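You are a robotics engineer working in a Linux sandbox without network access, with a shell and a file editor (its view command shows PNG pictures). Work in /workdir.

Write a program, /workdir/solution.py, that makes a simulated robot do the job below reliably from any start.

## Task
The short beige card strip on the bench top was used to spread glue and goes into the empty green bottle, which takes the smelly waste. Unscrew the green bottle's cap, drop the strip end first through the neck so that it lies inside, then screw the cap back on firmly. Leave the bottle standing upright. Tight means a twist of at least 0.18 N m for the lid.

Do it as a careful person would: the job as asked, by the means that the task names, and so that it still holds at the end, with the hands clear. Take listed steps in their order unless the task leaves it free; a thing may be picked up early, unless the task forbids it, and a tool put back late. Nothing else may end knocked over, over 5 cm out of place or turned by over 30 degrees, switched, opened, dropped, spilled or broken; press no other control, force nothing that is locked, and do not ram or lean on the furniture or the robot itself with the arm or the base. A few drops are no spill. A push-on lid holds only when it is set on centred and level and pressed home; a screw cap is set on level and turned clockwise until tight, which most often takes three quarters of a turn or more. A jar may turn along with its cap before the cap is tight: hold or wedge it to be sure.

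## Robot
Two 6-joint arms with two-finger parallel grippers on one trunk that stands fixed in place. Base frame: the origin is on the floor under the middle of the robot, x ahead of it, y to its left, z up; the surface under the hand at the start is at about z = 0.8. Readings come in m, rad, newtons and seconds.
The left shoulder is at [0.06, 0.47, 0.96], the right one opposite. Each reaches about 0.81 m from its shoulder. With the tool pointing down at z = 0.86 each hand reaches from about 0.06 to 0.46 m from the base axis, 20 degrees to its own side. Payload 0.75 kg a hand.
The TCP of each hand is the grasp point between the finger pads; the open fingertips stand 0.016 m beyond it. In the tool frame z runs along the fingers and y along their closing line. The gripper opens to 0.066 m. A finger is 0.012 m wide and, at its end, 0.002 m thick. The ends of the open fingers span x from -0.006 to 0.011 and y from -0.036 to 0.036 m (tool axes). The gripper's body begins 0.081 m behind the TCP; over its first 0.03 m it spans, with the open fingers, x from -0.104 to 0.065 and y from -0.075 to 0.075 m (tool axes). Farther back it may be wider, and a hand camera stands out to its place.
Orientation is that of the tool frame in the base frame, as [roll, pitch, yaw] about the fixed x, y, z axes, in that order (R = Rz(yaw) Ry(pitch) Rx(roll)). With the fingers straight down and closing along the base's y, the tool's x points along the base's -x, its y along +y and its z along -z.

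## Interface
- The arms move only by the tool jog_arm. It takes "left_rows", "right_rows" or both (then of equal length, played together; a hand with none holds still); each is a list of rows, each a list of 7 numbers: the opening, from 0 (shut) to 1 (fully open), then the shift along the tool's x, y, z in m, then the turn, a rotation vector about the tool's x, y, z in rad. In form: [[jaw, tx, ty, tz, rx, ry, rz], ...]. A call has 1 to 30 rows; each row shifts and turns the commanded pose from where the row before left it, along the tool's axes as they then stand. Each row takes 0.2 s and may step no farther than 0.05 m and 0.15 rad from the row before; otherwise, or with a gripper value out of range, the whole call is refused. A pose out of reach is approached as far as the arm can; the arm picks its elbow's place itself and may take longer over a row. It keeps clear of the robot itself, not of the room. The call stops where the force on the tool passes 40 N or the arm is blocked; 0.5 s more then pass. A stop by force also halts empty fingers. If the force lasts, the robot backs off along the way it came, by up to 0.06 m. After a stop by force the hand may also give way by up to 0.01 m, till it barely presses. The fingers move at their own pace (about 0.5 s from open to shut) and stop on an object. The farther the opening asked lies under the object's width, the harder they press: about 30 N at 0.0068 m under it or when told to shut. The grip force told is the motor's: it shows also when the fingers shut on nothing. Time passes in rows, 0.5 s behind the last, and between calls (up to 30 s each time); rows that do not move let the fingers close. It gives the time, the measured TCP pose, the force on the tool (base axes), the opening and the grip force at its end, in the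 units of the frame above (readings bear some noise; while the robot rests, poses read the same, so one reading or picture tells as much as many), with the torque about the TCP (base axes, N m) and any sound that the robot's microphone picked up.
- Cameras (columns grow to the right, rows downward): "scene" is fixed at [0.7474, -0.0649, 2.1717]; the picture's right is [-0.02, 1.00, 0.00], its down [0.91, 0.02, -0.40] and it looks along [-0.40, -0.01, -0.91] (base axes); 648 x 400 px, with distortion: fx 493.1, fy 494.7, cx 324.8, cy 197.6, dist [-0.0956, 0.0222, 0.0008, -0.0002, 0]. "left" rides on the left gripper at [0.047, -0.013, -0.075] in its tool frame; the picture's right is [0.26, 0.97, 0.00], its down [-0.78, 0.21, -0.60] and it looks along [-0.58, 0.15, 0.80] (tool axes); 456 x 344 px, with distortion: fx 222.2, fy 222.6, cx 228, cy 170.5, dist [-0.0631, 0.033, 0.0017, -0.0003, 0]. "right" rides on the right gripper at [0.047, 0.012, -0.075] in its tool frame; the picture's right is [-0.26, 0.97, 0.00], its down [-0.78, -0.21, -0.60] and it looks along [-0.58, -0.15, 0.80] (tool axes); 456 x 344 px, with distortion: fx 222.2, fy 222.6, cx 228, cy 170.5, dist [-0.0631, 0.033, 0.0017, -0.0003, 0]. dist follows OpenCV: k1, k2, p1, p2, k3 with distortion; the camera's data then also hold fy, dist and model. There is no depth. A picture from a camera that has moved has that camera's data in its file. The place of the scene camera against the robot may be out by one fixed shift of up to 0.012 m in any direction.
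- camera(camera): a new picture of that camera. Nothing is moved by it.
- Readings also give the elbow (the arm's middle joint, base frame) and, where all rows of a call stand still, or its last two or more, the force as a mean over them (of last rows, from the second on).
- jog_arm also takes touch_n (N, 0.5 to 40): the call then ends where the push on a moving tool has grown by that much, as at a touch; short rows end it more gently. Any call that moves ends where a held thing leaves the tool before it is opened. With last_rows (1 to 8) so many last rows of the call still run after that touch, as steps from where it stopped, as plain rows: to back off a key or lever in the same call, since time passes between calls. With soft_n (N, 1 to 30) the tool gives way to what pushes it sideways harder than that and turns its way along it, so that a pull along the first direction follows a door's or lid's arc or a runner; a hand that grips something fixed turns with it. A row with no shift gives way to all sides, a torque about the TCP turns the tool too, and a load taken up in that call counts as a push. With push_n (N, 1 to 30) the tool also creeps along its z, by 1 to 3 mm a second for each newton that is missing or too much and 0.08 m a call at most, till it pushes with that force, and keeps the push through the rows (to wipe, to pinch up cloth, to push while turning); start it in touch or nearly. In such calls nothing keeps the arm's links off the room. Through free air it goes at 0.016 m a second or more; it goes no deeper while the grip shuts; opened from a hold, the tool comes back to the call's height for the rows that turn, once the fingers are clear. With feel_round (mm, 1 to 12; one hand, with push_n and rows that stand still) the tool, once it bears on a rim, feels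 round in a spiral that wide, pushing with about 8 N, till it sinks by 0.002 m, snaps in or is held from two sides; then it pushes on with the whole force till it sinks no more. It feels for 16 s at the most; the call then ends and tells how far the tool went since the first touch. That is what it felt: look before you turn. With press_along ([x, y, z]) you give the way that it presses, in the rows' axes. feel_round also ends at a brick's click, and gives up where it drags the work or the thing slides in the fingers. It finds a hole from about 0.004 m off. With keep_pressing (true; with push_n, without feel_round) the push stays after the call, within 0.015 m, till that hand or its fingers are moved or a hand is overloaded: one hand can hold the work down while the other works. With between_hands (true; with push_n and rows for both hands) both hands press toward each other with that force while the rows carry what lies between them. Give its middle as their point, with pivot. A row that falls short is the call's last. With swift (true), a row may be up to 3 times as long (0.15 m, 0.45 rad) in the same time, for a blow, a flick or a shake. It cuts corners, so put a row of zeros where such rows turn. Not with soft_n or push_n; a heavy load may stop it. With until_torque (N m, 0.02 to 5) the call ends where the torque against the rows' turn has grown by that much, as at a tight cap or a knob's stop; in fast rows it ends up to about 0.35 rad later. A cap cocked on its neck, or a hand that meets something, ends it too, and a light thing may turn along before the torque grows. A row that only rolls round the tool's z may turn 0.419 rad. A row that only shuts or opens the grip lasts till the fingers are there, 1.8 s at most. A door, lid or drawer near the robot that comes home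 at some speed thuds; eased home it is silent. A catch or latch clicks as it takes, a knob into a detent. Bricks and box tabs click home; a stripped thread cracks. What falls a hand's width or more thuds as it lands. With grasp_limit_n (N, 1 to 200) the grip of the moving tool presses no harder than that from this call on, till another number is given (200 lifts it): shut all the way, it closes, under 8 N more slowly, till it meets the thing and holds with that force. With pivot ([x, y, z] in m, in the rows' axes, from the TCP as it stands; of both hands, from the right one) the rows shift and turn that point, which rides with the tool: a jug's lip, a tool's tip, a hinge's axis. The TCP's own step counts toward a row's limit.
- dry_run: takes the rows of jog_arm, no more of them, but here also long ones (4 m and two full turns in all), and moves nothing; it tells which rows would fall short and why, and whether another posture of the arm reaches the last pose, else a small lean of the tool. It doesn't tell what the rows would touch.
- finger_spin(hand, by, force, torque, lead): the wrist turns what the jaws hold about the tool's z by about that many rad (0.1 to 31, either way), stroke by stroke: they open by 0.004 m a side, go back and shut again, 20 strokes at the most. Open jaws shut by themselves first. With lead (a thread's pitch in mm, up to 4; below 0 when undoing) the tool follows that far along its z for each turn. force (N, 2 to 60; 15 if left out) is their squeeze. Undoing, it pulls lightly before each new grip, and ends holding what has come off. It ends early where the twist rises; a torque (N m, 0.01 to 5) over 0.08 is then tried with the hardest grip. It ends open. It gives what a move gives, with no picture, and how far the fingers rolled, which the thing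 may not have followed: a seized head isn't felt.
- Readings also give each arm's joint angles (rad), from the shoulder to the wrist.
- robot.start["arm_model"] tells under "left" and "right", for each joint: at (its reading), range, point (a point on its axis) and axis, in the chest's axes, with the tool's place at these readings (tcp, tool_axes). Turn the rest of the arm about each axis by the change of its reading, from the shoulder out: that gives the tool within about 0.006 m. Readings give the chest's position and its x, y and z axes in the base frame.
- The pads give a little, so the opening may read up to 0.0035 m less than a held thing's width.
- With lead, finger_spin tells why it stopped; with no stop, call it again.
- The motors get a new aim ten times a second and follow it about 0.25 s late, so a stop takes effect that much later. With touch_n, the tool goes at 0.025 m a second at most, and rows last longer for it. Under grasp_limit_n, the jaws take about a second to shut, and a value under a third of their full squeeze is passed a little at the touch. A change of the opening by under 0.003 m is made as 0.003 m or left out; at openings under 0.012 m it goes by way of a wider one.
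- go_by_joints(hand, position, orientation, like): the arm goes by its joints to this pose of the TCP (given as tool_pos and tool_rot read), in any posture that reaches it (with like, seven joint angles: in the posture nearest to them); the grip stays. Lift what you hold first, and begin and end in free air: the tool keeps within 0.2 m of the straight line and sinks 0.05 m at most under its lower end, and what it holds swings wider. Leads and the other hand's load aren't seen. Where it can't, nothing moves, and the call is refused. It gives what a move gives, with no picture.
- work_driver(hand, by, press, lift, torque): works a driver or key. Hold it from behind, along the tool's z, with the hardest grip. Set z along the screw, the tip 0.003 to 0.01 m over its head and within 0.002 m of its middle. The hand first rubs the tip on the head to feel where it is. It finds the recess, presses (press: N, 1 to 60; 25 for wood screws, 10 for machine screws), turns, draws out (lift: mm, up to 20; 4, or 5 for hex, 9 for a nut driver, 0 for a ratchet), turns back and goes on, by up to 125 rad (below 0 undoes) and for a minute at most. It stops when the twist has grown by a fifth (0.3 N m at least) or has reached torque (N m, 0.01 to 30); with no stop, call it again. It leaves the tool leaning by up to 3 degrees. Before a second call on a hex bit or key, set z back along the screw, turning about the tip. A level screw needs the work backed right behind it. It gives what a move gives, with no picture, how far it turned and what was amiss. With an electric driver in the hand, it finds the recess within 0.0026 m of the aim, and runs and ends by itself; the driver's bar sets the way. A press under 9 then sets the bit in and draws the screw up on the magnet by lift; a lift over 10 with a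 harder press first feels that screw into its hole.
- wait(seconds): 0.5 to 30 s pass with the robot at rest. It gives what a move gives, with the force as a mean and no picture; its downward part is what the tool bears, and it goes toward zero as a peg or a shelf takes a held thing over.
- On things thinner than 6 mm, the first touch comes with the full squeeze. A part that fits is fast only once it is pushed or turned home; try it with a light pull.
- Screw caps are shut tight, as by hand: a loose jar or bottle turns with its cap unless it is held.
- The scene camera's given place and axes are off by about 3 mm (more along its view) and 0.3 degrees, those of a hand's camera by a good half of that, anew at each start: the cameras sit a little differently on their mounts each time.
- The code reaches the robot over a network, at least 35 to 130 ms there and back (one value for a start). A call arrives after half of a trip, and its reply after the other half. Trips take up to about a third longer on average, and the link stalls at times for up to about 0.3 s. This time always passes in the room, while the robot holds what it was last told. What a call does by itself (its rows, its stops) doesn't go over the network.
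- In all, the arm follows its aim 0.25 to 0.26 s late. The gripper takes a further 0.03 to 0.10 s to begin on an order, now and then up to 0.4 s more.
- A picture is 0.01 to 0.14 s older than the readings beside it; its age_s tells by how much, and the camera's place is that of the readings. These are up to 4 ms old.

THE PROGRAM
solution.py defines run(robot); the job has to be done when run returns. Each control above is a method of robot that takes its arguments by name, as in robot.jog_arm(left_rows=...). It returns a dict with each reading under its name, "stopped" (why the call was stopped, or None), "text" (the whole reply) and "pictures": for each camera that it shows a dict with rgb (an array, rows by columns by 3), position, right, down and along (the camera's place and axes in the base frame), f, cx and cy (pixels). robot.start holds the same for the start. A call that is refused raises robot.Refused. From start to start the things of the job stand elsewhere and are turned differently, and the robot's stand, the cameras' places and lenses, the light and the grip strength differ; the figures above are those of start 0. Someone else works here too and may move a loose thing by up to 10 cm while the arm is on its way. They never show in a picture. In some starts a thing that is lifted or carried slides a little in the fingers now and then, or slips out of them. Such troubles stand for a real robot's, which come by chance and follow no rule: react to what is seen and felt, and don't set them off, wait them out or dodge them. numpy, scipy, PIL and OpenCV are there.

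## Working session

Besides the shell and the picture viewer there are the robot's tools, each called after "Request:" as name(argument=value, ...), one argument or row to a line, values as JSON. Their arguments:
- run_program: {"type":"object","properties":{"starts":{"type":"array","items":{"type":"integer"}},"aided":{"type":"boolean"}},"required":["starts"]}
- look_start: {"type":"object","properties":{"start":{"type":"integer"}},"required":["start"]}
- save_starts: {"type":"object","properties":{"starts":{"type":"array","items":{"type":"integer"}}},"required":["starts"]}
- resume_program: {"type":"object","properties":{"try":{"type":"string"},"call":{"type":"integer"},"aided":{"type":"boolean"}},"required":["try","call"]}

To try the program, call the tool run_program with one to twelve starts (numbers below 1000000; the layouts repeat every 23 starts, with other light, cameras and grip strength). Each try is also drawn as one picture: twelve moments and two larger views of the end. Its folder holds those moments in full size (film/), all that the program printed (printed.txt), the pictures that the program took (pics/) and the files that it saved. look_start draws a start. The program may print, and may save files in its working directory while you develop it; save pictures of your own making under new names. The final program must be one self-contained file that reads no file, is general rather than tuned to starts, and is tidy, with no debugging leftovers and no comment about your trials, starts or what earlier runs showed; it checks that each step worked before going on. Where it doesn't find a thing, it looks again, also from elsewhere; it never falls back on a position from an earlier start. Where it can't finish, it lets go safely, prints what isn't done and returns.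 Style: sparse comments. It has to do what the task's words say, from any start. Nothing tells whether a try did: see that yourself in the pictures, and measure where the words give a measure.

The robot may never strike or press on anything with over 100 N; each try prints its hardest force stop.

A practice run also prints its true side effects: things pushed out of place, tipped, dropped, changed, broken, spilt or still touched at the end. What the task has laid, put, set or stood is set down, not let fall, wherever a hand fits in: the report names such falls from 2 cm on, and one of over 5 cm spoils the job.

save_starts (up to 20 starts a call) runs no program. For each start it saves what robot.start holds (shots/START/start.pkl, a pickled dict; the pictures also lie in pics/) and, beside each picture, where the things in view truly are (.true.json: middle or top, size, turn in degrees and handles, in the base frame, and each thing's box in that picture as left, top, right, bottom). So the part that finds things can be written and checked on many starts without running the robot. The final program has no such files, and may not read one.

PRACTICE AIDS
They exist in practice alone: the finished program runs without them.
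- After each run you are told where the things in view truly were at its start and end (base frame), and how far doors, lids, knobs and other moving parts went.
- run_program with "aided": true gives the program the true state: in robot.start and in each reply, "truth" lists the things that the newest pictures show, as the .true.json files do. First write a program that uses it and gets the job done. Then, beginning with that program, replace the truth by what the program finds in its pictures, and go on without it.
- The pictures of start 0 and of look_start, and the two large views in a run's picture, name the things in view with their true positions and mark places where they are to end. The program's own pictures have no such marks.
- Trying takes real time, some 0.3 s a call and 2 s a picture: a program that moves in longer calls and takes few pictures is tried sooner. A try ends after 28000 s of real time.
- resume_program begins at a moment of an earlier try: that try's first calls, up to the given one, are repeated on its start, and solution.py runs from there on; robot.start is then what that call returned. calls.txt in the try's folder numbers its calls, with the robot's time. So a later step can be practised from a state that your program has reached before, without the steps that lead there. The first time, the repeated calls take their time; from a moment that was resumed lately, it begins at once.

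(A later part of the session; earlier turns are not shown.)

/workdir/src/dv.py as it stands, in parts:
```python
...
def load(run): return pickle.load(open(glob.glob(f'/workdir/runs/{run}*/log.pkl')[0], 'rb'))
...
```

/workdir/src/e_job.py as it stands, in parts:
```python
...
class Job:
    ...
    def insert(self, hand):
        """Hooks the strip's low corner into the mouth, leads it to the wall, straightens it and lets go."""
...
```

```bash
cd /workdir/src && cat z_dev.py dv.py; cat /tmp/sec.sh /tmp/pics.py; ls /workdir /workdir/runs 2>/dev/null | tail -30; cat /tmp/t17.py; cat /tmp/t18.py
```

```text
import pickle, io, contextlib, traceback
REPLAY = None
LOG = None
def note(*a): print(*a)
class Log:
    def __init__(s, robot):
        s.r = robot; s.old = []; s.start = robot.start
        if REPLAY:
            s.old = pickle.load(open('/workdir/runs/%s/log.pkl' % REPLAY[0], 'rb'))[:REPLAY[1] + 1]; s.start = s.old.pop(0)[2]
        s.items = [('start', {}, s.start)]; s.Refused = robot.Refused
    def __getattr__(s, name):
        f = getattr(s.r, name)
        def g(**k):
            if s.old:
                n, _, out = s.old.pop(0); assert n == name, (n, name)
                if not s.old: print('--- live ---')
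            else: out = f(**k)
            s.items.append((name, k, out))
            if name == 'camera': print('  #%d pic %s' % (len(s.items) - 1, k['camera']), show())
            for l in out['text'].split('\n'):
                if 'sound' in l or 'hear' in l or 'microphone' in l: print('SOUND', l)
            return out
        return g
def truth(name):
    for it in LOG.items[::-1]:
        for t in it[2].get('truth', []):
            if t['name'] == name: return t
def show():
    ts = [t for t in LOG.items[-1][2].get('truth', []) if t['name'] in ('thinner bottle', 'lid', 'card strip')]
    return ' '.join('%s %s %d %d' % (t['name'][-3:], t['centre'], t['yaw'], t['tilt']) for t in ts)
def keep(tag, **k):
    KEPT.append((tag, len(LOG.items) - 1, k))
KEPT = []
_run = run
def run(robot):
    global LOG
    np.set_printoptions(suppress=True, linewidth=200)
    LOG = Log(robot)
    with open('out.txt', 'w') as f, contextlib.redirect_stdout(f):
        try: _run(LOG)
        except Exception: print(traceback.format_exc())
    pickle.dump(LOG.items, open('log.pkl', 'wb')); pickle.dump(KEPT, open('kept.pkl', 'wb'))
    print(*[l[:200] for l in open('out.txt') if l.startswith(('Not done', 'Done', 'Traceback', 'SETBACK', 'Setback', 'SOUND', 'TURNED'))][:14])
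import pickle, json, sys, glob, builtins
builtins.note = print
from d_hand import *
np.set_printoptions(suppress=True, linewidth=200)
def load(run): return pickle.load(open(glob.glob(f'/workdir/runs/{run}*/log.pkl')[0], 'rb'))
def kept(run): return pickle.load(open(glob.glob(f'/workdir/runs/{run}*/kept.pkl')[0], 'rb'))
def reading(log, i): return [x[2] for x in log[:i + 1] if 'left_tool_pos' in x[2]][-1]
def tool(o, side): return np.array(o[side + '_tool_pos']), Rotation.from_euler('xyz', o[side + '_tool_rot']).as_matrix()
def big(v, s=2, gamma=0.8): return cv2.resize(((v.rgb[..., ::-1] / 255) ** gamma * 255).astype(np.uint8), None, fx=s, fy=s, interpolation=cv2.INTER_CUBIC)
def px(u, s): return tuple(np.round((u + .5) * s - .5).astype(int).tolist())
def draw(v, s=2):
    im = big(v, s)
    for u, g in zip(v.dbg['uv'], v.dbg['good']): cv2.circle(im, px(u, s), 1, (255, 0, 255) if g else (0, 0, 255), -1)
    return im
def sheet(ims, cols, out='/tmp/m.png'):
    ims = list(ims)
    while len(ims) % cols: ims.append(ims[0] * 0)
    cv2.imwrite(out, np.vstack([np.hstack(ims[i:i + cols]) for i in range(0, len(ims), cols)]))
def views(run, tag):
    log = load(run)
    for t, i, k in kept(run):
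        if t != tag: continue
        v = View(list(log[i][2]['pictures'].values())[0]); v.p, v.R, v.hidden = k['p'], k['R'], k['hidden']
        yield i, v, k
def label(im, text):
    cv2.putText(im, text, (5, 20), 0, 0.6, (0, 255, 255), 2); return im
#!/bin/bash
# sec.sh run from to
awk -v a="$2" -v b="$3" '$0 ~ "===== "a {on=1} $0 ~ "===== "b {on=0} on' /workdir/runs/$1/out.txt | grep -v "${4:-^  [lr] t\|level innov\|  room}" | sed 's/np.float64//g; s/array//g; s/  */ /g' | cut -c1-200
import sys; sys.path.insert(0,'/workdir/src')
from dv import *
ims=[]
for a in sys.argv[1:]:
    if '_' in a: log=load(a); run=a; continue
    i=int(a); v=View(list(log[i][2]['pictures'].values())[0])
    im=big(v,1); im=cv2.resize(im,(570,430),interpolation=cv2.INTER_CUBIC)
    ims.append(label(im,run+' '+a))
sheet(ims,3)
018_start20
019_start20
020_start20
021_start20
022_start20
026_start12
026_start20
027_start11
027_start13
027_start21
027_start6
027_start7
027_start8
028_start11
029_start11
030_start11
031_start11
032_start11
033_start23
033_start24
033_start25
033_start27
033_start28
033_start31
033_start37
033_start40
033_start41
033_start44
033_start45
033_start6
import sys,time; sys.path.insert(0,'/workdir/src'); sys.path.insert(0,'/tmp')
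from dv import *
from e_job import *
from t16 import C,rehide
def sfit(c,spread=[0.002,0.002,0.004,0.02,0.1]):
    rehide(c); v=c['view']; p,R=c['pose']; L=c['load']; fits=[]
    for dy,dz,pitch in product((-0.0015,0.0015),(-0.008,-0.004,0,0.004,0.008),(-0.15,0,0.15,0.3,0.45)):
        f=fit(v,L.outline,p+R@(L.p+L.R@[0,dy,dz]),R@turn([0,pitch,0])@L.R,spread,(7,4,3,2,2)); fits.append((*f,v.dbg))
    o,A,q,v.dbg=max(fits,key=lambda f:f[2]); return o,A,q,sum(f[2]>q-0.05 for f in fits)
G=[]; cur=[]
for c in C:
    p,R=c['pose']
    if c['mouth'] is None or p[2]<1.0 or not c['true']: continue
    if cur and (cur[-1]['run']!=c['run'] or c['i']-cur[-1]['i']>12): G.append(cur); cur=[]
    cur.append(c)
G.append(cur)
G=[g for g in G if len(g)>=4]
for g in G:
    c=g[3]; p,R=c['pose']; L=c['load']; t=time.time(); o,A,q,n=sfit(c)
    print(c['run'],c['i'],(L.R.T@(R.T@(o-p)-L.p)*1e3).round(1),np.degrees(rotvec((R@L.R).T@A)).round(1),'tilt',c['true']['tilt'],round(q,2),n,'%.1fs'%(time.time()-t))
    for d in g: d['held']=R.T@(o-p),R.T@A
pickle.dump(G,open('/tmp/groups.pkl','wb'))
import sys,time; sys.path.insert(0,'/workdir/src'); sys.path.insert(0,'/tmp')
from dv import *
from e_job import *
from t16 import rehide
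G=[g for g in pickle.load(open('/tmp/groups.pkl','rb')) if g[0]['run']!='027_start6']
logs={}
def T(c,name):
    if c['run'] not in logs: logs.clear(); logs[c['run']]=pickle.load(open(f"/workdir/runs/{c['run']}/log.pkl",'rb'))
    return next(t for t in logs[c['run']][c['i']][2]['truth'] if t['name']==name)
for g in G:
    for c in g[:3]: c['b']=T(c,'thinner bottle')
for zs in (0.002,0.01):
  E=[]
  for g in G:
    c=g[2]; p,R=c['pose']; L=c['load']; o,A=c['held']
    ref=p+R@(o+A@(L.tip-0.025*UP))-np.array(c['true']['centre'])+np.r_[c['b']['centre'][:2],1.003]
    ahead=unit(R[:,2]*LEVEL); across=np.cross(ahead,UP); row=[]; txt=''
    for c in g[:3]:
        rehide(c); p,R=c['pose']; v=c['view']; v.hide(p+(o+L.corners@A.T)@R.T)
        f,B,q=fit(v,partial(bottle_outline,capped=False),on_bench(c['mouth']),np.eye(3),[0.02,0.02,zs,0.01,0.01])
        e=f+RIM*B[:,2]-ref; e=np.array([e@across,e@ahead,e[2]])*1e3; row.append(e); txt+=' | %5.1f %5.1f %5.1f q%.2f n%d'%(*e,q,len(v.dbg['uv']))
    E.append(row); print(c['run'].ljust(12),txt)
  print(zs,'mean',np.mean(E,0).round(1).tolist(),'sd',np.std(E,0).round(1).tolist())
```

```bash
cd /workdir/runs/033_start6; grep -n "" out.txt | sed 's/np.float64//g; s/array//g; s/  */ /g' | cut -c1-190 | sed -n 1,90p
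```

```text
1:===== unscrew 0
2: room [0.03 0.03 0.03 0.03]
3: l t4 [0.2672 0.4494 1.1296] err [-2.8 -0.6 -0.4] [ 0.1 -0. -0.1] F [ 9.1 -2. 8.7] gap 0.066 q [-0.1 -0.5 1.8 0. 1.8 -0.1]
4: room [0.03 0.03 0.03 0.03]
5: r t9 [ 0.2674 -0.4462 1.1299] err [-2.6 3.8 -0.1] [0.2 0.1 0.1] F [9.5 2.2 9.6] gap 0.066 q [ 0.1 -0.5 1.8 0. 1.8 0.1]
6: #3 pic scene tle [0.302, 0.038, 0.901] 172 0 rip [0.447, -0.084, 0.801] -80 0 lid [0.302, 0.038, 0.998] 172 0
7:scene bottle [0.287 0.042 0.8 ] 0.99
8: #4 pic scene tle [0.302, 0.038, 0.901] 172 0 rip [0.447, -0.084, 0.801] -80 0 lid [0.302, 0.038, 0.998] 172 0
9:strip [((0.3), ([ 0.4493, -0.0889, 0.8 ]), 102)]
10:plan 8.0 ('right', ([ 0.2 , -0.98, -0. ]), (0.6), 0.8) [0.287 0.042 0.8 ] [0.248 0.14 0.8 ]
11: r grip 0.066 0.066 0.0 [ 0.267 -0.4463 1.1296]
12: room [0.03 0.03 0.03 0.03]
13: r t17 [ 0.194 -0.1821 1.0365] err [ 4.2 -4.7 -3.5] [-0.7 0.1 -0.1] F [ 1.3 -0.3 5.7] gap 0.066 q [ 1.1 -0.2 1.9 -0. 1.4 -0. ]
14: #7 pic right tle [0.302, 0.038, 0.901] 172 0 rip [0.447, -0.084, 0.801] -80 0 lid [0.302, 0.038, 0.998] 172 0
15:right level innov [-1.1 -5.1 4.4] [-0.7 1.8 -4.1] chi 2 [-0.6 -0.1 -0. 1. 1.5 3.4] [ 2.1 -3.8 2.6]
16:bottle [0.2969 0.0245 0.8 ] 1.0 [0.3023 0.0344 0.8014] [0.3029 0.0357 1.0044] [-0.3 0.2 -0. ] [0.92 0.92] 273
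17: room [0.03 0.03 0.03 0.03]
18: r t22 [ 0.2316 -0.1081 1.0011] err [-1.8 1.1 1.1] [0. 0. 0.5] F [0.3 1.2 6.4] gap 0.066 q [ 1.1 -0.1 2. -0. 0.7 -0.1]
19: #9 pic right tle [0.302, 0.038, 0.901] 172 0 rip [0.447, -0.084, 0.801] -80 0 lid [0.302, 0.038, 0.998] 172 0
20:right level innov [-0.2 -2.3 -1.2] [ 0.1 0.1 -0.1] chi 3 [-0.6 0.1 0.1 1.1 1.2 3.5] [ 1.6 -5.1 3.6]
21:bottle [0.2964 0.0245 0.8 ] 1.0 [0.302 0.0348 0.8018] [0.3028 0.036 1.0048] [-0.3 0.2 0. ] [0.86 0.86] 276
22: room [0.03 0.023 0.011 0.03 ]
23: r t28 [ 0.2545 -0.0623 0.8948] err [-0.3 1.5 -0.2] [-0.1 0.3 -0.2] F [0.6 4. 7.1] gap 0.066 q [ 1.2 0.4 2.4 0. -1.2 -0.1]
24: #11 pic right tle [0.302, 0.038, 0.901] 172 0 rip [0.447, -0.084, 0.801] -80 0 lid [0.302, 0.038, 0.998] 172 0
25:bottle [0.302 0.0391 0.8 ] 0.93 [0.2997 0.0386 0.8051] [0.3012 0.0397 1.0081] [-0.3 0.4 -0. ] [0.93 0.92] 196
26: r t29 [ 0.269 -0.0301 0.8943] err [ 0.6 -1.4 -0.7] [ 0.1 -0.2 -0. ] F [-5.1 -9.2 6.7] gap 0.066 q [ 1.1 0.5 2.3 -0. -1.1 -0.1]
27: r t30 [ 0.2684 -0.0281 0.8941] err [-0. 0.6 -0.9] [-0.1 0. -0. ] F [-0.8 -4.4 -7.1] gap 0.066 q [ 1.2 0.5 2.3 -0. -1.1 -0.1]
28: #14 pic right tle [0.302, 0.038, 0.901] 172 0 rip [0.447, -0.084, 0.801] -80 0 lid [0.302, 0.038, 0.998] 172 0
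29:bottle [0.3007 0.0356 0.8 ] 0.9 [0.3 0.0379 0.8054] [0.3015 0.039 1.0084] [-0.3 0.4 -0. ] [0.91 0.91] 191
30: r t32 [ 0.2793 -0.0065 0.8958] err [0. 0.3 0.8] [-0.1 -0.1 0.2] F [-6. -9.6 6.2] gap 0.066 q [ 1.1 0.5 2.2 -0. -1. -0.1]
31: #16 pic right tle [0.302, 0.038, 0.901] 172 0 rip [0.447, -0.084, 0.801] -80 0 lid [0.302, 0.038, 0.998] 172 0
32:bottle [0.3002 0.0366 0.8 ] 0.85 [0.2998 0.0379 0.8056] [0.3013 0.0388 1.0086] [-0.3 0.4 0. ] [0.91 0.92] 185
33: r t33 [0.2911 0.0123 0.8939] err [ 2.1 -1.6 -1.1] [-0.2 0.4 -0.5] F [ -4.7 -10.2 4.9] gap 0.066 q [ 1.1 0.5 2.1 0. -1. -0.1]
34: r t34 [0.2881 0.0146 0.8956] err [-0.9 0.7 0.6] [ 0.1 -0.2 0.4] F [-1.8 -7.3 6.4] gap 0.066 q [ 1.2 0.5 2.1 -0. -1. -0.1]
35: #19 pic right tle [0.302, 0.038, 0.901] 172 0 rip [0.447, -0.084, 0.801] -80 0 lid [0.302, 0.038, 0.998] 172 0
36:bottle [0.3009 0.0367 0.8 ] 0.83 [0.2998 0.0379 0.8061] [0.3015 0.0384 1.009 ] [-0.2 0.5 0. ] [0.9 0.9] 172
37: r t36 [0.3006 0.0402 0.8957] err [-1.3 -0.6 0.7] [ 0.1 -0. -0.2] F [ -4.5 -11. 5.6] gap 0.066 q [ 1.2 0.6 2. 0. -0.9 -0.1]
38: r grip 0 0.0544 32.5 [0.3008 0.041 0.8956]
39: r t40 [0.3009 0.0411 0.9059] err [ 0.1 0.1 -3.7] [-0.4 0.1 -0.1] F [ 5. 12.2 -11.8] gap 0.0544 q [ 1.2 0.5 2. 0. -0.9 -0.1]
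40: r t41 [0.3008 0.0404 0.91 ] err [ 0.1 -0.5 0.4] [ 0.2 -0.1 -0.1] F [ 7.1 13.2 -10.1] gap 0.0544 q [ 1.2 0.5 2. 0. -0.9 -0.1]
41: r t44 [0.2493 0.1426 0.9142] err [ 1.5 -0.2 4.5] [ 0.3 -0.5 0.2] F [ -3.3 -14.3 6.1] gap 0.0512 q [ 1.3 0.7 1.7 -0. -0.7 -0.1]
42: r t46 [0.2497 0.1455 0.9145] err [ 0.4 2.9 15.8] [ 1.8 -0.5 0. ] F [ -2.9 -11.7 13.7] gap 0.0512 q [ 1.3 0.7 1.7 -0. -0.7 -0.1]
43: nudge [-0. -0. -0.0025] [0.2499 0.1464 0.9144] [ -4.1 -11.8 14.2]
44: nudge [0. 0. 0.012] [0.2501 0.1466 0.9141] [1. 0.1 4. ]
45: r grip 0.066 0.066 0.0 [0.2485 0.146 0.9102]
46: r grip 0 0.0504 33.3 [0.2483 0.1455 0.9097]
47: l grip 0.05 0.0499 0.0 [0.2662 0.4499 1.1296]
48: room [0.03 0.03 0.03 0.03]
49: l t59 [0.251 0.1413 1.0716] err [ 3. 1.3 -3.4] [ 0.3 1. -0.1] F [-6.6 11.7 -5.1] gap 0.0499 q [-1. 0.1 1.4 -0. 1.6 0. ]
50: #32 pic left tle [0.24, 0.12, 0.902] -176 23 rip [0.447, -0.084, 0.801] -80 0 lid [0.224, 0.087, 0.991] -176 23
51:left level innov [3.5 0.6 3.8] [1.9 1.1 1.7] chi 2 [ 0.4 0.1 0. 0. 2. -1.4] [ 4.4 -3.2 2.3]
52:bottle [0.242 0.1203 0.8 ] 0.99 [0.2456 0.1211 0.7997] [0.2427 0.1224 1.0027] [-0.4 -0.8 0. ] [0.38 0.34] 183
53:Setback in unscrew: the bottle is not where it was
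54:===== unscrew 1
55: room [0.03 0.03 0.03 0.03]
56: l t65 [0.2677 0.4481 1.1302] err [-2.3 -1.9 0.2] [ 0.1 -0.5 0. ] F [ 9.6 -1.6 5.5] gap 0.0499 q [-0.1 -0.5 1.8 0. 1.8 -0.1]
57: r grip 0.066 0.066 0.0 [0.2475 0.1453 0.9084]
58: r t70 [0.2199 0.0574 0.9036] err [-1.1 -1.9 -4.1] [-0.6 0.6 0.2] F [ 2.1 13.9 -10.2] gap 0.066 q [ 1.3 0.5 2.1 -0. -0.9 -0.1]
59: room [0.03 0.03 0.03 0.03]
60:SOUND heard: thud
61: r t75 [ 0.2664 -0.4503 1.1292] err [-3.6 -0.3 -0.8] [ 0.7 -0.3 -0.4] F [ 1.6 1.1 -7.7] gap 0.066 q [ 0.1 -0.5 1.8 -0. 1.8 0.1]
62: #37 pic scene tle [0.453, -0.299, 0.867] -167 66 rip [0.447, -0.084, 0.801] -80 0 lid [0.53, -0.254, 0.906] -167 66
63:scene bottle [ 0.4641 -0.2839 0.8 ] 0.96
64: #38 pic scene tle [0.453, -0.299, 0.867] -167 66 rip [0.447, -0.084, 0.801] -80 0 lid [0.53, -0.254, 0.906] -167 66
65:strip [((0.3), ([ 0.4493, -0.0889, 0.8 ]), 102), ((25.3), ([ 0.4379, -0.3502, 0.8 ]), -158)]
66:plan 9.5 ('right', ([ 0.2 , -0.98, -0. ]), (0.6), 0.8) [ 0.464 -0.284 0.8 ] [0.248 0.14 0.8 ]
67: r grip 0.066 0.066 0.0 [ 0.2664 -0.4503 1.1302]
68: room [0.03 0.03 0.03 0.03]
69: r t81 [ 0.2456 -0.3871 1.0401] err [-0.5 -2.9 0.1] [ 0. -0.2 0.3] F [9.8 3.5 5.7] gap 0.066 q [ 0.5 -0.6 2.2 -0. 1.4 -0. ]
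70: #41 pic right tle [0.453, -0.299, 0.867] -167 66 rip [0.447, -0.084, 0.801] -80 0 lid [0.53, -0.254, 0.906] -167 66
71:right level innov [ 1.3 -0.6 1.1] [ 0.5 -0.3 0.1] chi 6 [-0.6 0.3 0. 1.2 0.8 3.4] [ 1.5 -6.6 5. ]
72:bottle [ 0.3937 -0.3328 0.8 ] 0.83 [ 0.462 -0.3014 0.8021] [ 0.4622 -0.2999 1.0051] [-0.4 0.1 -0. ] [0.22 0.32] 272
73:Setback in unscrew: the bottle is not where it was
74:===== unscrew 2
75: room [0.03 0.03 0.03 0.03]
76: r t85 [ 0.2712 -0.4499 1.1281] err [ 1.2 0.1 -1.9] [ 0. 0.3 -0.2] F [ -8.7 -1. -10.7] gap 0.066 q [ 0.1 -0.5 1.8 -0. 1.8 0.1]
77: #43 pic scene tle [0.453, -0.299, 0.867] -167 66 rip [0.447, -0.084, 0.801] -80 0 lid [0.53, -0.254, 0.906] -167 66
78:scene bottle [ 0.4629 -0.2843 0.8 ] 0.96
79: #44 pic scene tle [0.453, -0.299, 0.867] -167 66 rip [0.447, -0.084, 0.801] -80 0 lid [0.53, -0.254, 0.906] -167 66
80:strip [((0.3), ([ 0.4493, -0.0889, 0.8 ]), 102), ((36.3), ([ 0.4389, -0.3493, 0.8 ]), -157)]
81:plan 9.5 ('right', ([ 0.2 , -0.98, -0. ]), (0.6), 0.8) [ 0.463 -0.284 0.8 ] [0.248 0.14 0.8 ]
82: r grip 0.066 0.066 0.0 [ 0.2715 -0.4497 1.1288]
83: room [0.03 0.03 0.03 0.03]
84: r t91 [ 0.2435 -0.3851 1.0402] err [-1.5 -0.3 0.2] [-0.1 -0.1 0.2] F [10.1 2.6 6.8] gap 0.066 q [ 0.5 -0.6 2.2 -0. 1.4 -0. ]
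85: #47 pic right tle [0.453, -0.299, 0.867] -167 66 rip [0.447, -0.084, 0.801] -80 0 lid [0.53, -0.254, 0.906] -167 66
86:right level innov [ 0. -0.2 0.3] [ 0.2 -0.1 0. ] chi 1 [-0.6 0.3 0. 1.3 0.7 3.4] [ 1.2 -6.7 5.1]
87:bottle [ 0.4375 -0.3089 0.8 ] 0.8 [ 0.463 -0.3006 0.8018] [ 0.4629 -0.2985 1.0047] [-0.6 -0. -0. ] [0.27 0.3 ] 271
88:Setback in unscrew: the bottle is not where it was
89:===== unscrew 3
90: room [0.03 0.03 0.03 0.03]
```

```bash
cd /workdir/src; cat > /tmp/t19.py <<'E'
import sys; sys.path.insert(0,'/workdir/src')
from dv import *
log=load('033_start6')
for i in range(19,34):
    n,k,o=log[i]
    ts=[t for t in o.get('truth',[]) if t['name'] in('thinner bottle','lid')]
    print(i,n,o.get('time'),list(o.get('pictures',{})),o.get('right_tool_pos'),o.get('right_finger_gap'),[(t['centre'],t['tilt']) for t in ts])
print(log[24][2]['text'])
E
python3 /tmp/t19.py; sed -n 18,34p /workdir/runs/033_start6/calls.txt | cut -c1-150; ls /workdir/runs/033_start6/film
```

```text
19 camera None ['right'] None None [([0.302, 0.038, 0.901], 0), ([0.302, 0.038, 0.998], 0)]
20 jog_arm 36.5 [] [0.2913, 0.0502, 0.8977] 0.066 [([0.302, 0.038, 0.901], 0), ([0.302, 0.038, 0.998], 0)]
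21 jog_arm 38.1 [] [0.2915, 0.0509, 0.8976] 0.0544 [([0.3, 0.039, 0.902], 0), ([0.301, 0.039, 0.999], 0)]
22 jog_arm 39.9 [] [0.2917, 0.051, 0.9079] 0.0544 [([0.301, 0.04, 0.912], 1), ([0.301, 0.04, 1.009], 1)]
23 jog_arm 41.1 [] [0.2916, 0.0503, 0.912] 0.0544 [([0.3, 0.039, 0.916], 0), ([0.3, 0.039, 1.013], 0)]
24 jog_arm 44.5 [] [0.2391, 0.1514, 0.9163] 0.0512 [([0.244, 0.124, 0.903], 16), ([0.234, 0.1, 0.997], 16)]
25 jog_arm 46.4 [] [0.2393, 0.1542, 0.9166] 0.0512 [([0.245, 0.127, 0.903], 17), ([0.234, 0.1, 0.996], 17)]
26 jog_arm 47.6 [] [0.2395, 0.1551, 0.9165] 0.0512 [([0.245, 0.128, 0.903], 17), ([0.234, 0.101, 0.996], 17)]
27 jog_arm 49.6 [] [0.2398, 0.1553, 0.9163] 0.0512 [([0.245, 0.128, 0.903], 17), ([0.234, 0.102, 0.996], 17)]
28 jog_arm 51.2 [] [0.2382, 0.1547, 0.9124] 0.066 [([0.24, 0.12, 0.902], 23), ([0.224, 0.086, 0.992], 23)]
29 jog_arm 52.8 [] [0.238, 0.1542, 0.9119] 0.0504 [([0.241, 0.12, 0.902], 23), ([0.225, 0.087, 0.991], 23)]
30 jog_arm 54.4 [] [0.2379, 0.1541, 0.9119] 0.0504 [([0.241, 0.12, 0.902], 23), ([0.225, 0.087, 0.991], 23)]
31 jog_arm 58.7 [] [0.2377, 0.1541, 0.9118] 0.0504 [([0.24, 0.12, 0.902], 23), ([0.224, 0.087, 0.991], 23)]
32 camera None ['left'] None None [([0.24, 0.12, 0.902], 23), ([0.224, 0.087, 0.991], 23)]
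33 jog_arm 65.3 [] [0.2375, 0.154, 0.9118] 0.0504 [([0.24, 0.12, 0.902], 23), ([0.224, 0.086, 0.991], 23)]
time: 44.5
left_tool_pos: [0.2658, 0.45, 1.1295]
left_tool_rot: [-3.141, 0.007, -3.142]
left_wrist_force: [3.5, -0.1, 0.9]
left_mean force: [2.46, -0.37, 0.98]
left_torque: [0.03, 0.04, 0.02]
left_finger_gap: 0.066
left_gripper_force: 0.0
left_joint angles: [0.098, -0.478, 0.0, 1.794, 0.0, 1.819, 0.098]
left_elbow: [-0.025, 0.478, 1.2541]
right_tool_pos: [0.2391, 0.1514, 0.9163]
right_tool_rot: [-2.555, 1.428, -1.253]
right_wrist_force: [-3.3, -14.3, 6.1]
right_mean force: [-3.77, -14.74, 6.24]
right_torque: [-0.03, -0.03, -0.03]
right_finger_gap: 0.0512
right_gripper_force: 32.5
right_joint angles: [1.288, 0.691, 0.0, 1.669, -0.014, -0.67, -0.07]
right_elbow: [0.126, -0.2419, 1.1529]
right joints allow a turn about the tool's z of: [3.142, -2.269]
chest position: [0.0001, 0.0, 0.9601]
chest axes: [[1.0, 0.0, 0.0], [0.0, 1.0, 0.0], [0.0, 0.0, 1.0]]
18 34.5 s jog_arm
19 34.6 s camera
20 36.5 s jog_arm
21 38.1 s jog_arm
22 39.9 s jog_arm
23 41.1 s jog_arm
24 44.5 s jog_arm
25 46.4 s jog_arm
26 47.6 s jog_arm
27 49.6 s jog_arm
28 51.2 s jog_arm
29 52.8 s jog_arm
30 54.4 s jog_arm
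31 58.7 s jog_arm
32 58.8 s camera
33 65.3 s jog_arm
34 67.0 s jog_arm
00_0s.png
01_17s.png
02_46s.png
03_75s.png
04_86s.png
05_106s.png
06_116s.png
07_127s.png
08_148s.png
09_168s.png
10_196s.png
11_224s.png
```

View /workdir/runs/033_start6/film/02_46s.png

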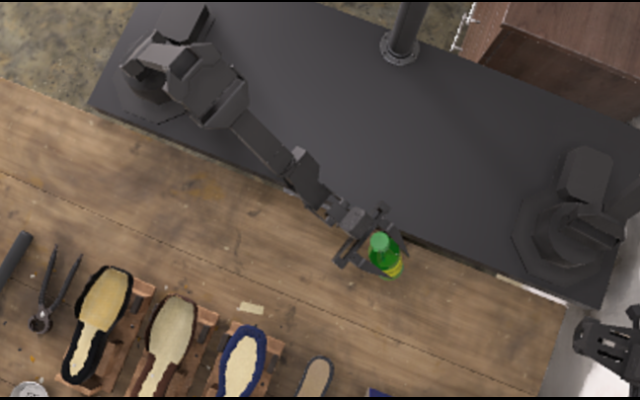

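```bash
cd /workdir/src; cat x6.py | head -70; cat /workdir/runs/033_start6/printed.txt | head -40
```

```text
def screw_on(self):
    try: _screw_on(self)
    except Setback as s: raise SystemError(s)


def _screw_on(self):
    self.bring(self.plan(False)[0])
    self.hold_bottle()
    self.fetch_cap()
    hand = self.left
    tip = hand.tip
    hand.load = None
    hand.holds = lambda: True
    hand.way_out = None
    heading = hand.heading(self.foot)
    level = tool_axes(heading, 0, -2.4)
    hand.move(hand.pose()[0] + 0.08 * UP)
    self.travel(hand, self.foot + 0.275 * UP, tool_axes(heading))
    hand.look(self.bench)
    self.travel(hand, self.foot + 0.26 * UP, level)
    hand.load = HELD_CAP
    mouth = self.see_bottle(hand, level=True)
    hand.settle(mouth + 0.012 * UP - level @ tip, level)
    mouth = self.see_bottle(hand)
    note('AT tip', tip)
    aside = level[:, 1]
    ahead = np.cross(aside, UP)
    def tell(tag):
        hand.look()
        p, R = hand.pose(); c = p + R @ tip - mouth
        note('AT', tag, np.round(np.array([c @ ahead, c @ aside, c[2]]) * 1e3, 1), show(), hand.read('wrist_force'))
    for ex, ey, ez in ((0, 0, 0), (2, 0, 0), (-2, 0, 0), (0, 2, 0), (0, -2, 0), (3, 2, 2), (-3, -2, -2), (0, 0, 0)):
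        note('TRIAL', ex, ey, ez)
        err = (ex * ahead + ey * aside + ez * UP) / 1000
        def pose(d, h, lean):
            R = turn(lean * np.cross(UP, aside)) @ level
            return mouth + err + d * aside + h * UP - R @ tip, R
        def height():
            p, R = hand.pose()
            return (p + R @ tip - mouth - err)[2]
        hand.move(*pose(0.004, 0.014, 0.35))
        hand.settle(*pose(0.004, 0.008, 0.35), tries=2)
        hand.move(*pose(0.004, -0.001, 0.35), step=0.002)
        hand.play([np.zeros(6)] * 4, push_n=2, press_along=list(hand.pose()[1].T @ -UP))
        tell('landed')
        hand.line(*pose(-0.003, height(), 0.35), step=0.0015, push_n=2, press_along=list(hand.pose()[1].T @ -UP))
        tell('slid')
        hand.line(*pose(-0.002, height(), 0), step=0.0015, push_n=2)
        tell('level')
        hand.roll(0.6, pace=0.1, push_n=3)
        tell('turned')
        hand.move(hand.pose()[0] + 0.004 * UP)
        hand.roll(-0.95, rise=0.006, pace=0.07, until_torque=0.12)
        hand.move(hand.pose()[0] + 0.014 * UP, step=0.003)
        hand.move(*pose(0, 0.014, 0))
        mouth = self.see_bottle(hand)
    raise SystemError('enough')


Job.screw_on = screw_on
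Setback in unscrew: the bottle is not where it was
 SOUND heard: thud
 Setback in unscrew: the bottle is not where it was
 Setback in unscrew: the bottle is not where it was
 Setback in unscrew: the bottle is not where it was
 Setback in unscrew: the bottle is not where it was
 Setback in unscrew: the bottle is not where it was
 Setback in unscrew: the bottle is not where it was
 Setback in unscrew: the bottle is not where it was
 Setback in put_back: the bottle is not where it was
 Setback in put_back: the bottle is not where it was
 Setback in put_back: the bottle is not where it was
 Setback in put_back: the bottle is not where it was
 Setback in put_back: the bottle is not where it was
```

```bash
cd /workdir; cat > solution.py <<'E'
import pickle, numpy as np
def run(robot):
    log=pickle.load(open('/workdir/runs/033_start6/log.pkl','rb'))
    rows=log[24][1]['right_rows']
    print(len(rows))
    def tell(o):
        print(o['time'],o['right_tool_pos'],o['right_finger_gap'],o['right_gripper_force'],o['right_wrist_force'],[(t['centre'],t['tilt']) for t in o.get('truth',[]) if t['name'] in('thinner bottle',)])
    for i in range(0,len(rows),1):
        tell(robot.jog_arm(right_rows=rows[i:i+1]))
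    for c in ('right','scene'): robot.camera(camera=c)
    for i in range(6): tell(robot.wait(seconds=1))
E
```

```text
(no output)
```

Request:
resume_program(
  try="033_start6",
  call=23,
  aided=true,
)

```text
start 6: the program ran to its end; ended at 63 s after 22 calls; force stops 0; side effects: thinner bottle was pushed out of place; thinner bottle is still touched; picture: runs/034_start6/film.png
truly, at the start (base frame, m): thinner bottle middle [0.302, 0.038, 0.901], turned 172.0 degrees; card strip middle [0.447, -0.084, 0.801], turned -80.0 degrees; lid middle [0.302, 0.038, 0.998], turned 172.0 degrees; lasting margin middle [0.521, -0.202, 0.901], its own corners [[0.59, -0.163, 0.887], [0.472, -0.178, 0.915], [0.472, -0.231, 0.916], [0.59, -0.23, 0.887]], 49% lying open; lasting margin middle [0.521, -0.348, 0.9], its own corners [[0.59, -0.32, 0.887], [0.472, -0.319, 0.914], [0.472, -0.372, 0.914], [0.59, -0.387, 0.887]], 44% lying open
truly, at the end (base frame, m): thinner bottle middle [0.246, 0.133, 0.904], turned -176.0 degrees; card strip middle [0.447, -0.084, 0.801], turned -80.0 degrees; lid middle [0.242, 0.114, 0.999], turned -176.0 degrees; bench stove knob middle [0.5, 0.358, 0.858], turned to 0.0 degrees (shut 0.0, open 150.0); bound insole middle [0.6, 0.101, 0.807], turned 2.0 degrees; bound insole middle [0.6, 0.101, 0.802], turned 0.0 degrees; shoe on its last middle [0.59, -0.051, 0.853], turned -180.0 degrees; lasting margin middle [0.521, -0.202, 0.901], its own corners [[0.59, -0.163, 0.887], [0.472, -0.178, 0.915], [0.472, -0.231, 0.916], [0.59, -0.23, 0.887]], 49% lying open
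truly, parts that move: bench stove knob turns from 0 (shut) to 150 (open) degrees: 0 at the start, 0 to 0 on the way, 0 at the end; pincer handle turns from 0 (shut) to 42 (open) degrees: 10 at the start, 10 to 10 on the way, 10 at the end
14
42.1 [0.2878, 0.0586, 0.9138] 0.0544 33.1 [-3.4, -12.2, 3.9] [([0.297, 0.047, 0.917], 0)]
43.0 [0.2841, 0.0655, 0.9137] 0.0556 0.0 [-4.7, -10.9, 4.4] [([0.292, 0.051, 0.911], 8)]
44.3 [0.2795, 0.0749, 0.9136] 0.0529 33.3 [-4.2, -12.7, 4.3] [([0.286, 0.056, 0.905], 12)]
45.1 [0.2743, 0.0834, 0.9132] 0.0529 32.6 [-4.2, -12.5, 4.8] [([0.28, 0.064, 0.904], 12)]
45.9 [0.2711, 0.0919, 0.9134] 0.0529 33.1 [-4.4, -13.3, 4.5] [([0.278, 0.073, 0.904], 12)]
46.7 [0.2657, 0.1004, 0.9133] 0.0529 33.2 [-4.7, -14.4, 4.5] [([0.272, 0.081, 0.904], 12)]
47.5 [0.2606, 0.109, 0.9132] 0.0529 33.1 [-3.7, -13.5, 4.3] [([0.268, 0.09, 0.904], 12)]
48.3 [0.2555, 0.117, 0.9137] 0.0529 32.9 [-4.1, -13.2, 5.6] [([0.263, 0.098, 0.904], 12)]
49.1 [0.2519, 0.1255, 0.9135] 0.0529 32.5 [-4.1, -13.8, 4.4] [([0.259, 0.107, 0.904], 12)]
49.9 [0.2469, 0.1346, 0.9138] 0.0529 32.9 [-4.1, -14.6, 5.8] [([0.254, 0.116, 0.904], 12)]
50.7 [0.2423, 0.1426, 0.9141] 0.0529 33.1 [-3.1, -14.3, 4.8] [([0.25, 0.124, 0.904], 12)]
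51.5 [0.2378, 0.1505, 0.9139] 0.0529 32.3 [-3.7, -15.6, 4.7] [([0.246, 0.132, 0.904], 12)]
52.3 [0.2378, 0.1508, 0.9139] 0.0529 33.1 [-1.8, -15.0, 4.6] [([0.246, 0.132, 0.904], 12)]
53.1 [0.2378, 0.1509, 0.914] 0.0529 33.0 [-1.3, -14.2, 4.5] [([0.246, 0.132, 0.904], 12)]
55.0 [0.2379, 0.1514, 0.9142] 0.0529 33.3 [-2.9, -12.5, 5.1] [([0.246, 0.132, 0.904], 12)]
56.5 [0.2379, 0.1517, 0.9142] 0.0529 32.8 [-2.6, -10.9, 4.3] [([0.246, 0.133, 0.904], 12)]
58.1 [0.2378, 0.1519, 0.9141] 0.0529 32.9 [-2.3, -9.9, 3.8] [([0.246, 0.133, 0.904], 12)]
59.7 [0.2377, 0.1518, 0.9141] 0.0529 32.8 [-1.5, -8.8, 3.4] [([0.246, 0.133, 0.904], 12)]
61.3 [0.2377, 0.1519, 0.914] 0.0529 32.5 [-1.7, -8.4, 4.7] [([0.246, 0.133, 0.904], 12)]
62.9 [0.2376, 0.1521, 0.914] 0.0529 32.9 [-1.3, -6.7, 4.1] [([0.246, 0.133, 0.904], 12)]
```

```bash
cd /workdir/runs/034_start6; ls pics; python3 - <<'E'
import cv2,glob,numpy as np
fs=sorted(glob.glob('pics/*.png')); print(fs)
ims=[cv2.imread(f) for f in fs[-2:]]
ims=[cv2.resize(i,None,fx=700/i.shape[0],fy=700/i.shape[0],interpolation=cv2.INTER_CUBIC) for i in ims]
cv2.imwrite('/tmp/m.png',np.hstack(ims))
E
```

```text
046_right.json
046_right.png
047_scene.json
047_scene.png
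['pics/046_right.png', 'pics/047_scene.png']
```

View /tmp/m.png

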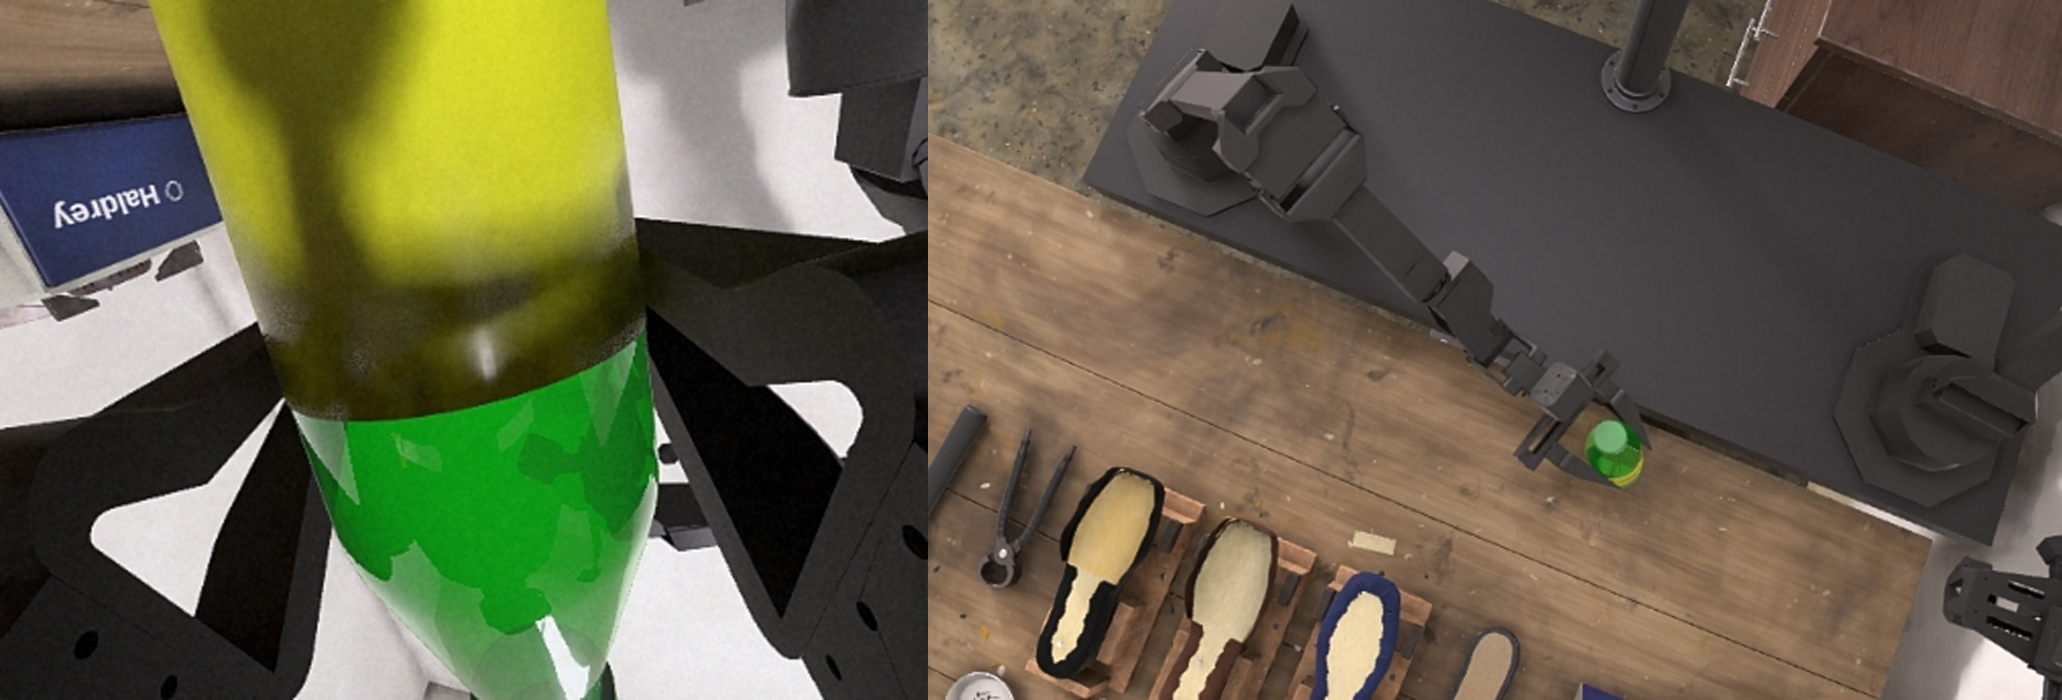

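```bash
cd /workdir/runs; ls 033_start40; grep -n "for pitch in" 033_start40/*.py; /tmp/sec.sh 033_start40 'drop_strip 0' 'drop_strip 1' 'level innov\|  room' | head -40; for r in 41 31; do echo; echo RUN $r; /tmp/sec.sh 033_start$r 'drop_strip 0' 'screw_on' | grep -a "pic\|^strip\|Setb\|plan" | head -16; done
```

```text
calls.txt
film
film.png
kept.pkl
log.pkl
out.txt
pics
printed.txt
solution.py
253:    for pitch in (0.008, 0.002):
564:                for pitch in (0, 0.1, -0.1)]
===== drop_strip 0
 r t147 [ 0.2702 -0.4476 1.1324] err [0.2 2.4 2.4] [ 0.4 -0.2 0.4] F [ 1.8 1.5 -8.3] gap 0.0657 q [ 0.1 -0.4 1.8 -0. 1.8 0.1]
 #79 pic scene tle [0.32, 0.142, 0.901] -11 0 rip [0.436, 0.084, 0.801] 111 0 lid [0.366, 0.341, 0.808] -157 0
strip [((0.0), ([0.4358, 0.0799, 0.8 ]), 111)]
plan 1.9 ('right', ([-0.36, 0.93, 0. ]), (-0.45), 0.52) [0.32 0.142 0.8 ] [0.32 0.142 0.8 ]
 r grip 0.04 0.0399 0.0 [ 0.2699 -0.4479 1.1334]
 r t154 [ 0.3396 -0.0633 1.0466] err [-0.3 -2.8 -3.4] [-0.3 0.3 -0.1] F [-12.1 -19.5 -8.1] gap 0.0399 q [ 1. 0.4 1. -0. 1.6 0. ]
 #82 pic right tle [0.32, 0.142, 0.901] -11 0 rip [0.436, 0.084, 0.801] 111 0 lid [0.366, 0.341, 0.808] -157 0
strip [((0.1), ([0.4357, 0.0803, 0.8 ]), 111)]
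 r t159 [0.4346 0.0439 0.8841] err [-2.8 -0.2 -1.9] [-0.3 0.4 0.1] F [-18. -20.2 -0.1] gap 0.0399 q [ 0.9 0.8 0.9 0.3 1. -0.8]
 #84 pic right tle [0.32, 0.142, 0.901] -11 0 rip [0.436, 0.084, 0.801] 111 0 lid [0.366, 0.341, 0.808] -157 0
strip [((0.0), ([0.4357, 0.0803, 0.8 ]), 111)]
 r t161 [0.4398 0.0602 0.854 ] err [ 1.1 1.2 -1. ] [ 0.2 -0.2 -0.1] F [-18.4 -22.4 1.1] gap 0.0399 q [ 0.9 0.9 0.8 0.3 1. -0.8]
 #86 pic right tle [0.32, 0.142, 0.901] -11 0 rip [0.436, 0.084, 0.801] 111 0 lid [0.366, 0.341, 0.808] -157 0
strip [((0.0), ([0.4355, 0.0807, 0.8 ]), 112)]
 r t162 [0.4396 0.0691 0.8319] err [ 0.2 -0.3 2.3] [ 0.1 -0.1 0.1] F [-19.1 -23. 3. ] gap 0.0399 q [ 0.9 1. 0.8 0.3 1. -0.8]
 r t164 [0.4385 0.0689 0.8181] err [-0.8 -0.5 -2.5] [-0.6 0.4 -0.2] F [-16.9 -21.9 3.4] gap 0.0399 q [ 0.9 1. 0.7 0.3 1. -0.8]
 nudge [-0. -0. -0.0025] [0.4395 0.0698 0.8182] [ -9. -10.7 5.3]
 nudge [-0. -0. -0.0025] [0.4398 0.0701 0.8182] [-14. -16.2 7.9]
 nudge [-0. -0. -0.0025] [0.4402 0.0707 0.8179] [-11.3 -14.4 9.3]
 nudge [-0. -0. -0.0025] [0.4416 0.0717 0.8179] [-19.7 -25.1 9.9]
 nudge [0. 0. 0.0073] [0.4421 0.0721 0.8179] [-4.1 -7.8 5. ]
 r grip 0 0.0174 8.2 [0.4419 0.0721 0.8179]
 r t177 [0.4419 0.0709 0.8355] err [ 0. -1.1 -2.4] [-0.4 0.2 0. ] F [-1.5 -2. -8.4] gap 0.0174 q [ 0.9 1. 0.7 0.3 1. -0.8]
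STOP stopped in row 7 (right hand): the held thing left the tool; the commanded pose is now the measured one
 r t179 [0.4425 0.0706 0.9058] err [ 0.5 -0.4 -9.7] [ 0.1 -0.5 -0.1] F [13.3 15.9 4.9] gap 0.0 q [ 0.9 1. 0.6 0.3 1.2 -0.7]
STOP stopped in row 3 (right hand): the force on the tool passed its limit at 40 N (the readings are from after the stop); the commanded pose is now the me
 r t181 [0.4372 0.0708 0.9226] err [ 89.7 26.7 -229.8] [ 19.6 62.8 -45.7] F [-21.2 -26.7 -5.2] gap 0.0 q [ 0.9 0.9 0.6 0.3 1.2 -0.7]
Setback in drop_strip: stopped in row 3 (right hand): the force on the tool passed its limit at 40 N (the readings are from after the stop); the commanded pose is now the measured one

RUN 41
 #48 pic scene tle [0.39, 0.119, 0.901] -128 0 rip [0.492, -0.026, 0.801] -97 0 lid [0.348, 0.342, 0.808] 80 0
strip [((0.0), ([ 0.483 , -0.0329, 0.8 ]), 83)]
plan 6.9 ('right', ([0.12, 0.99, 0. ]), (-0.75), 0.66) [0.379 0.112 0.8 ] [0.379 0.112 0.8 ]
 #51 pic right tle [0.39, 0.119, 0.901] -128 0 rip [0.492, -0.026, 0.801] -97 0 lid [0.348, 0.342, 0.808] 80 0
strip [((0.0), ([ 0.4835, -0.0322, 0.8 ]), 83)]
 #53 pic right tle [0.39, 0.119, 0.901] -128 0 rip [0.492, -0.026, 0.801] -97 0 lid [0.348, 0.342, 0.808] 80 0
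strip [((0.0), ([ 0.4837, -0.0324, 0.8 ]), 83)]
 #55 pic right tle [0.39, 0.119, 0.901] -128 0 rip [0.445, -0.092, 0.801] -97 0 lid [0.348, 0.342, 0.808] 80 0
strip []
Setback in drop_strip: the strip is not where it was
 #61 pic scene tle [0.39, 0.119, 0.901] -128 0 rip [0.445, -0.092, 0.801] -97 0 lid [0.348, 0.342, 0.808] 80 0
 #62 pic scene tle [0.39, 0.119, 0.901] -128 0 rip [0.445, -0.092, 0.801] -97 0 lid [0.348, 0.342, 0.808] 80 0
strip [((0.0), ([ 0.4355, -0.0992, 0.8 ]), 83)]
plan 1.0 ('right', ([0.12, 0.99, 0. ]), (-0.3), 0.66) [0.375 0.12 0.8 ] [0.375 0.12 0.8 ]
 #65 pic right tle [0.39, 0.119, 0.901] -128 0 rip [0.445, -0.092, 0.801] -97 0 lid [0.348, 0.342, 0.808] 80 0
strip [((0.0), ([ 0.4357, -0.099 , 0.8 ]), 83)]

RUN 31
 #62 pic scene tle [0.299, 0.114, 0.901] 138 0 rip [0.47, 0.105, 0.801] 108 0 lid [0.356, 0.332, 0.808] -5 0
strip [((0.0), ([0.4728, 0.1143, 0.8 ]), 108), ((14.6), ([0.5582, 0.1066, 0.8 ]), 96)]
plan 5.8 ('left', ([ 0.3 , -0.95, -0. ]), (0.3), 0.66) [0.3 0.125 0.8 ] [0.3 0.125 0.8 ]
 #65 pic left tle [0.299, 0.114, 0.901] 138 0 rip [0.47, 0.105, 0.801] 108 0 lid [0.356, 0.332, 0.808] -5 0
strip [((0.0), ([0.4732, 0.1124, 0.8 ]), 108)]
 #68 pic left tle [0.299, 0.114, 0.901] 138 0 rip [0.47, 0.105, 0.801] 108 0 lid [0.356, 0.332, 0.808] -5 0
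strip [((0.6), ([0.4728, 0.0813, 0.8 ]), 105)]
Setback in drop_strip: the strip is not where it was
 #72 pic scene tle [0.299, 0.114, 0.901] 138 0 rip [0.47, 0.105, 0.801] 108 0 lid [0.356, 0.332, 0.808] -5 0
 #73 pic scene tle [0.299, 0.114, 0.901] 138 0 rip [0.47, 0.105, 0.801] 108 0 lid [0.356, 0.332, 0.808] -5 0
strip [((0.0), ([0.4728, 0.1143, 0.8 ]), 108)]
plan 6.5 ('left', ([ 0.3 , -0.95, -0. ]), (0.15), 0.8) [0.309 0.128 0.8 ] [0.309 0.128 0.8 ]
 #76 pic left tle [0.299, 0.114, 0.901] 138 0 rip [0.47, 0.105, 0.801] 108 0 lid [0.356, 0.332, 0.808] -5 0
strip [((0.0), ([0.4726, 0.1121, 0.8 ]), 108)]
 #79 pic left tle [0.299, 0.114, 0.901] 138 0 rip [0.47, 0.105, 0.801] 108 0 lid [0.356, 0.332, 0.808] -5 0
strip []
```

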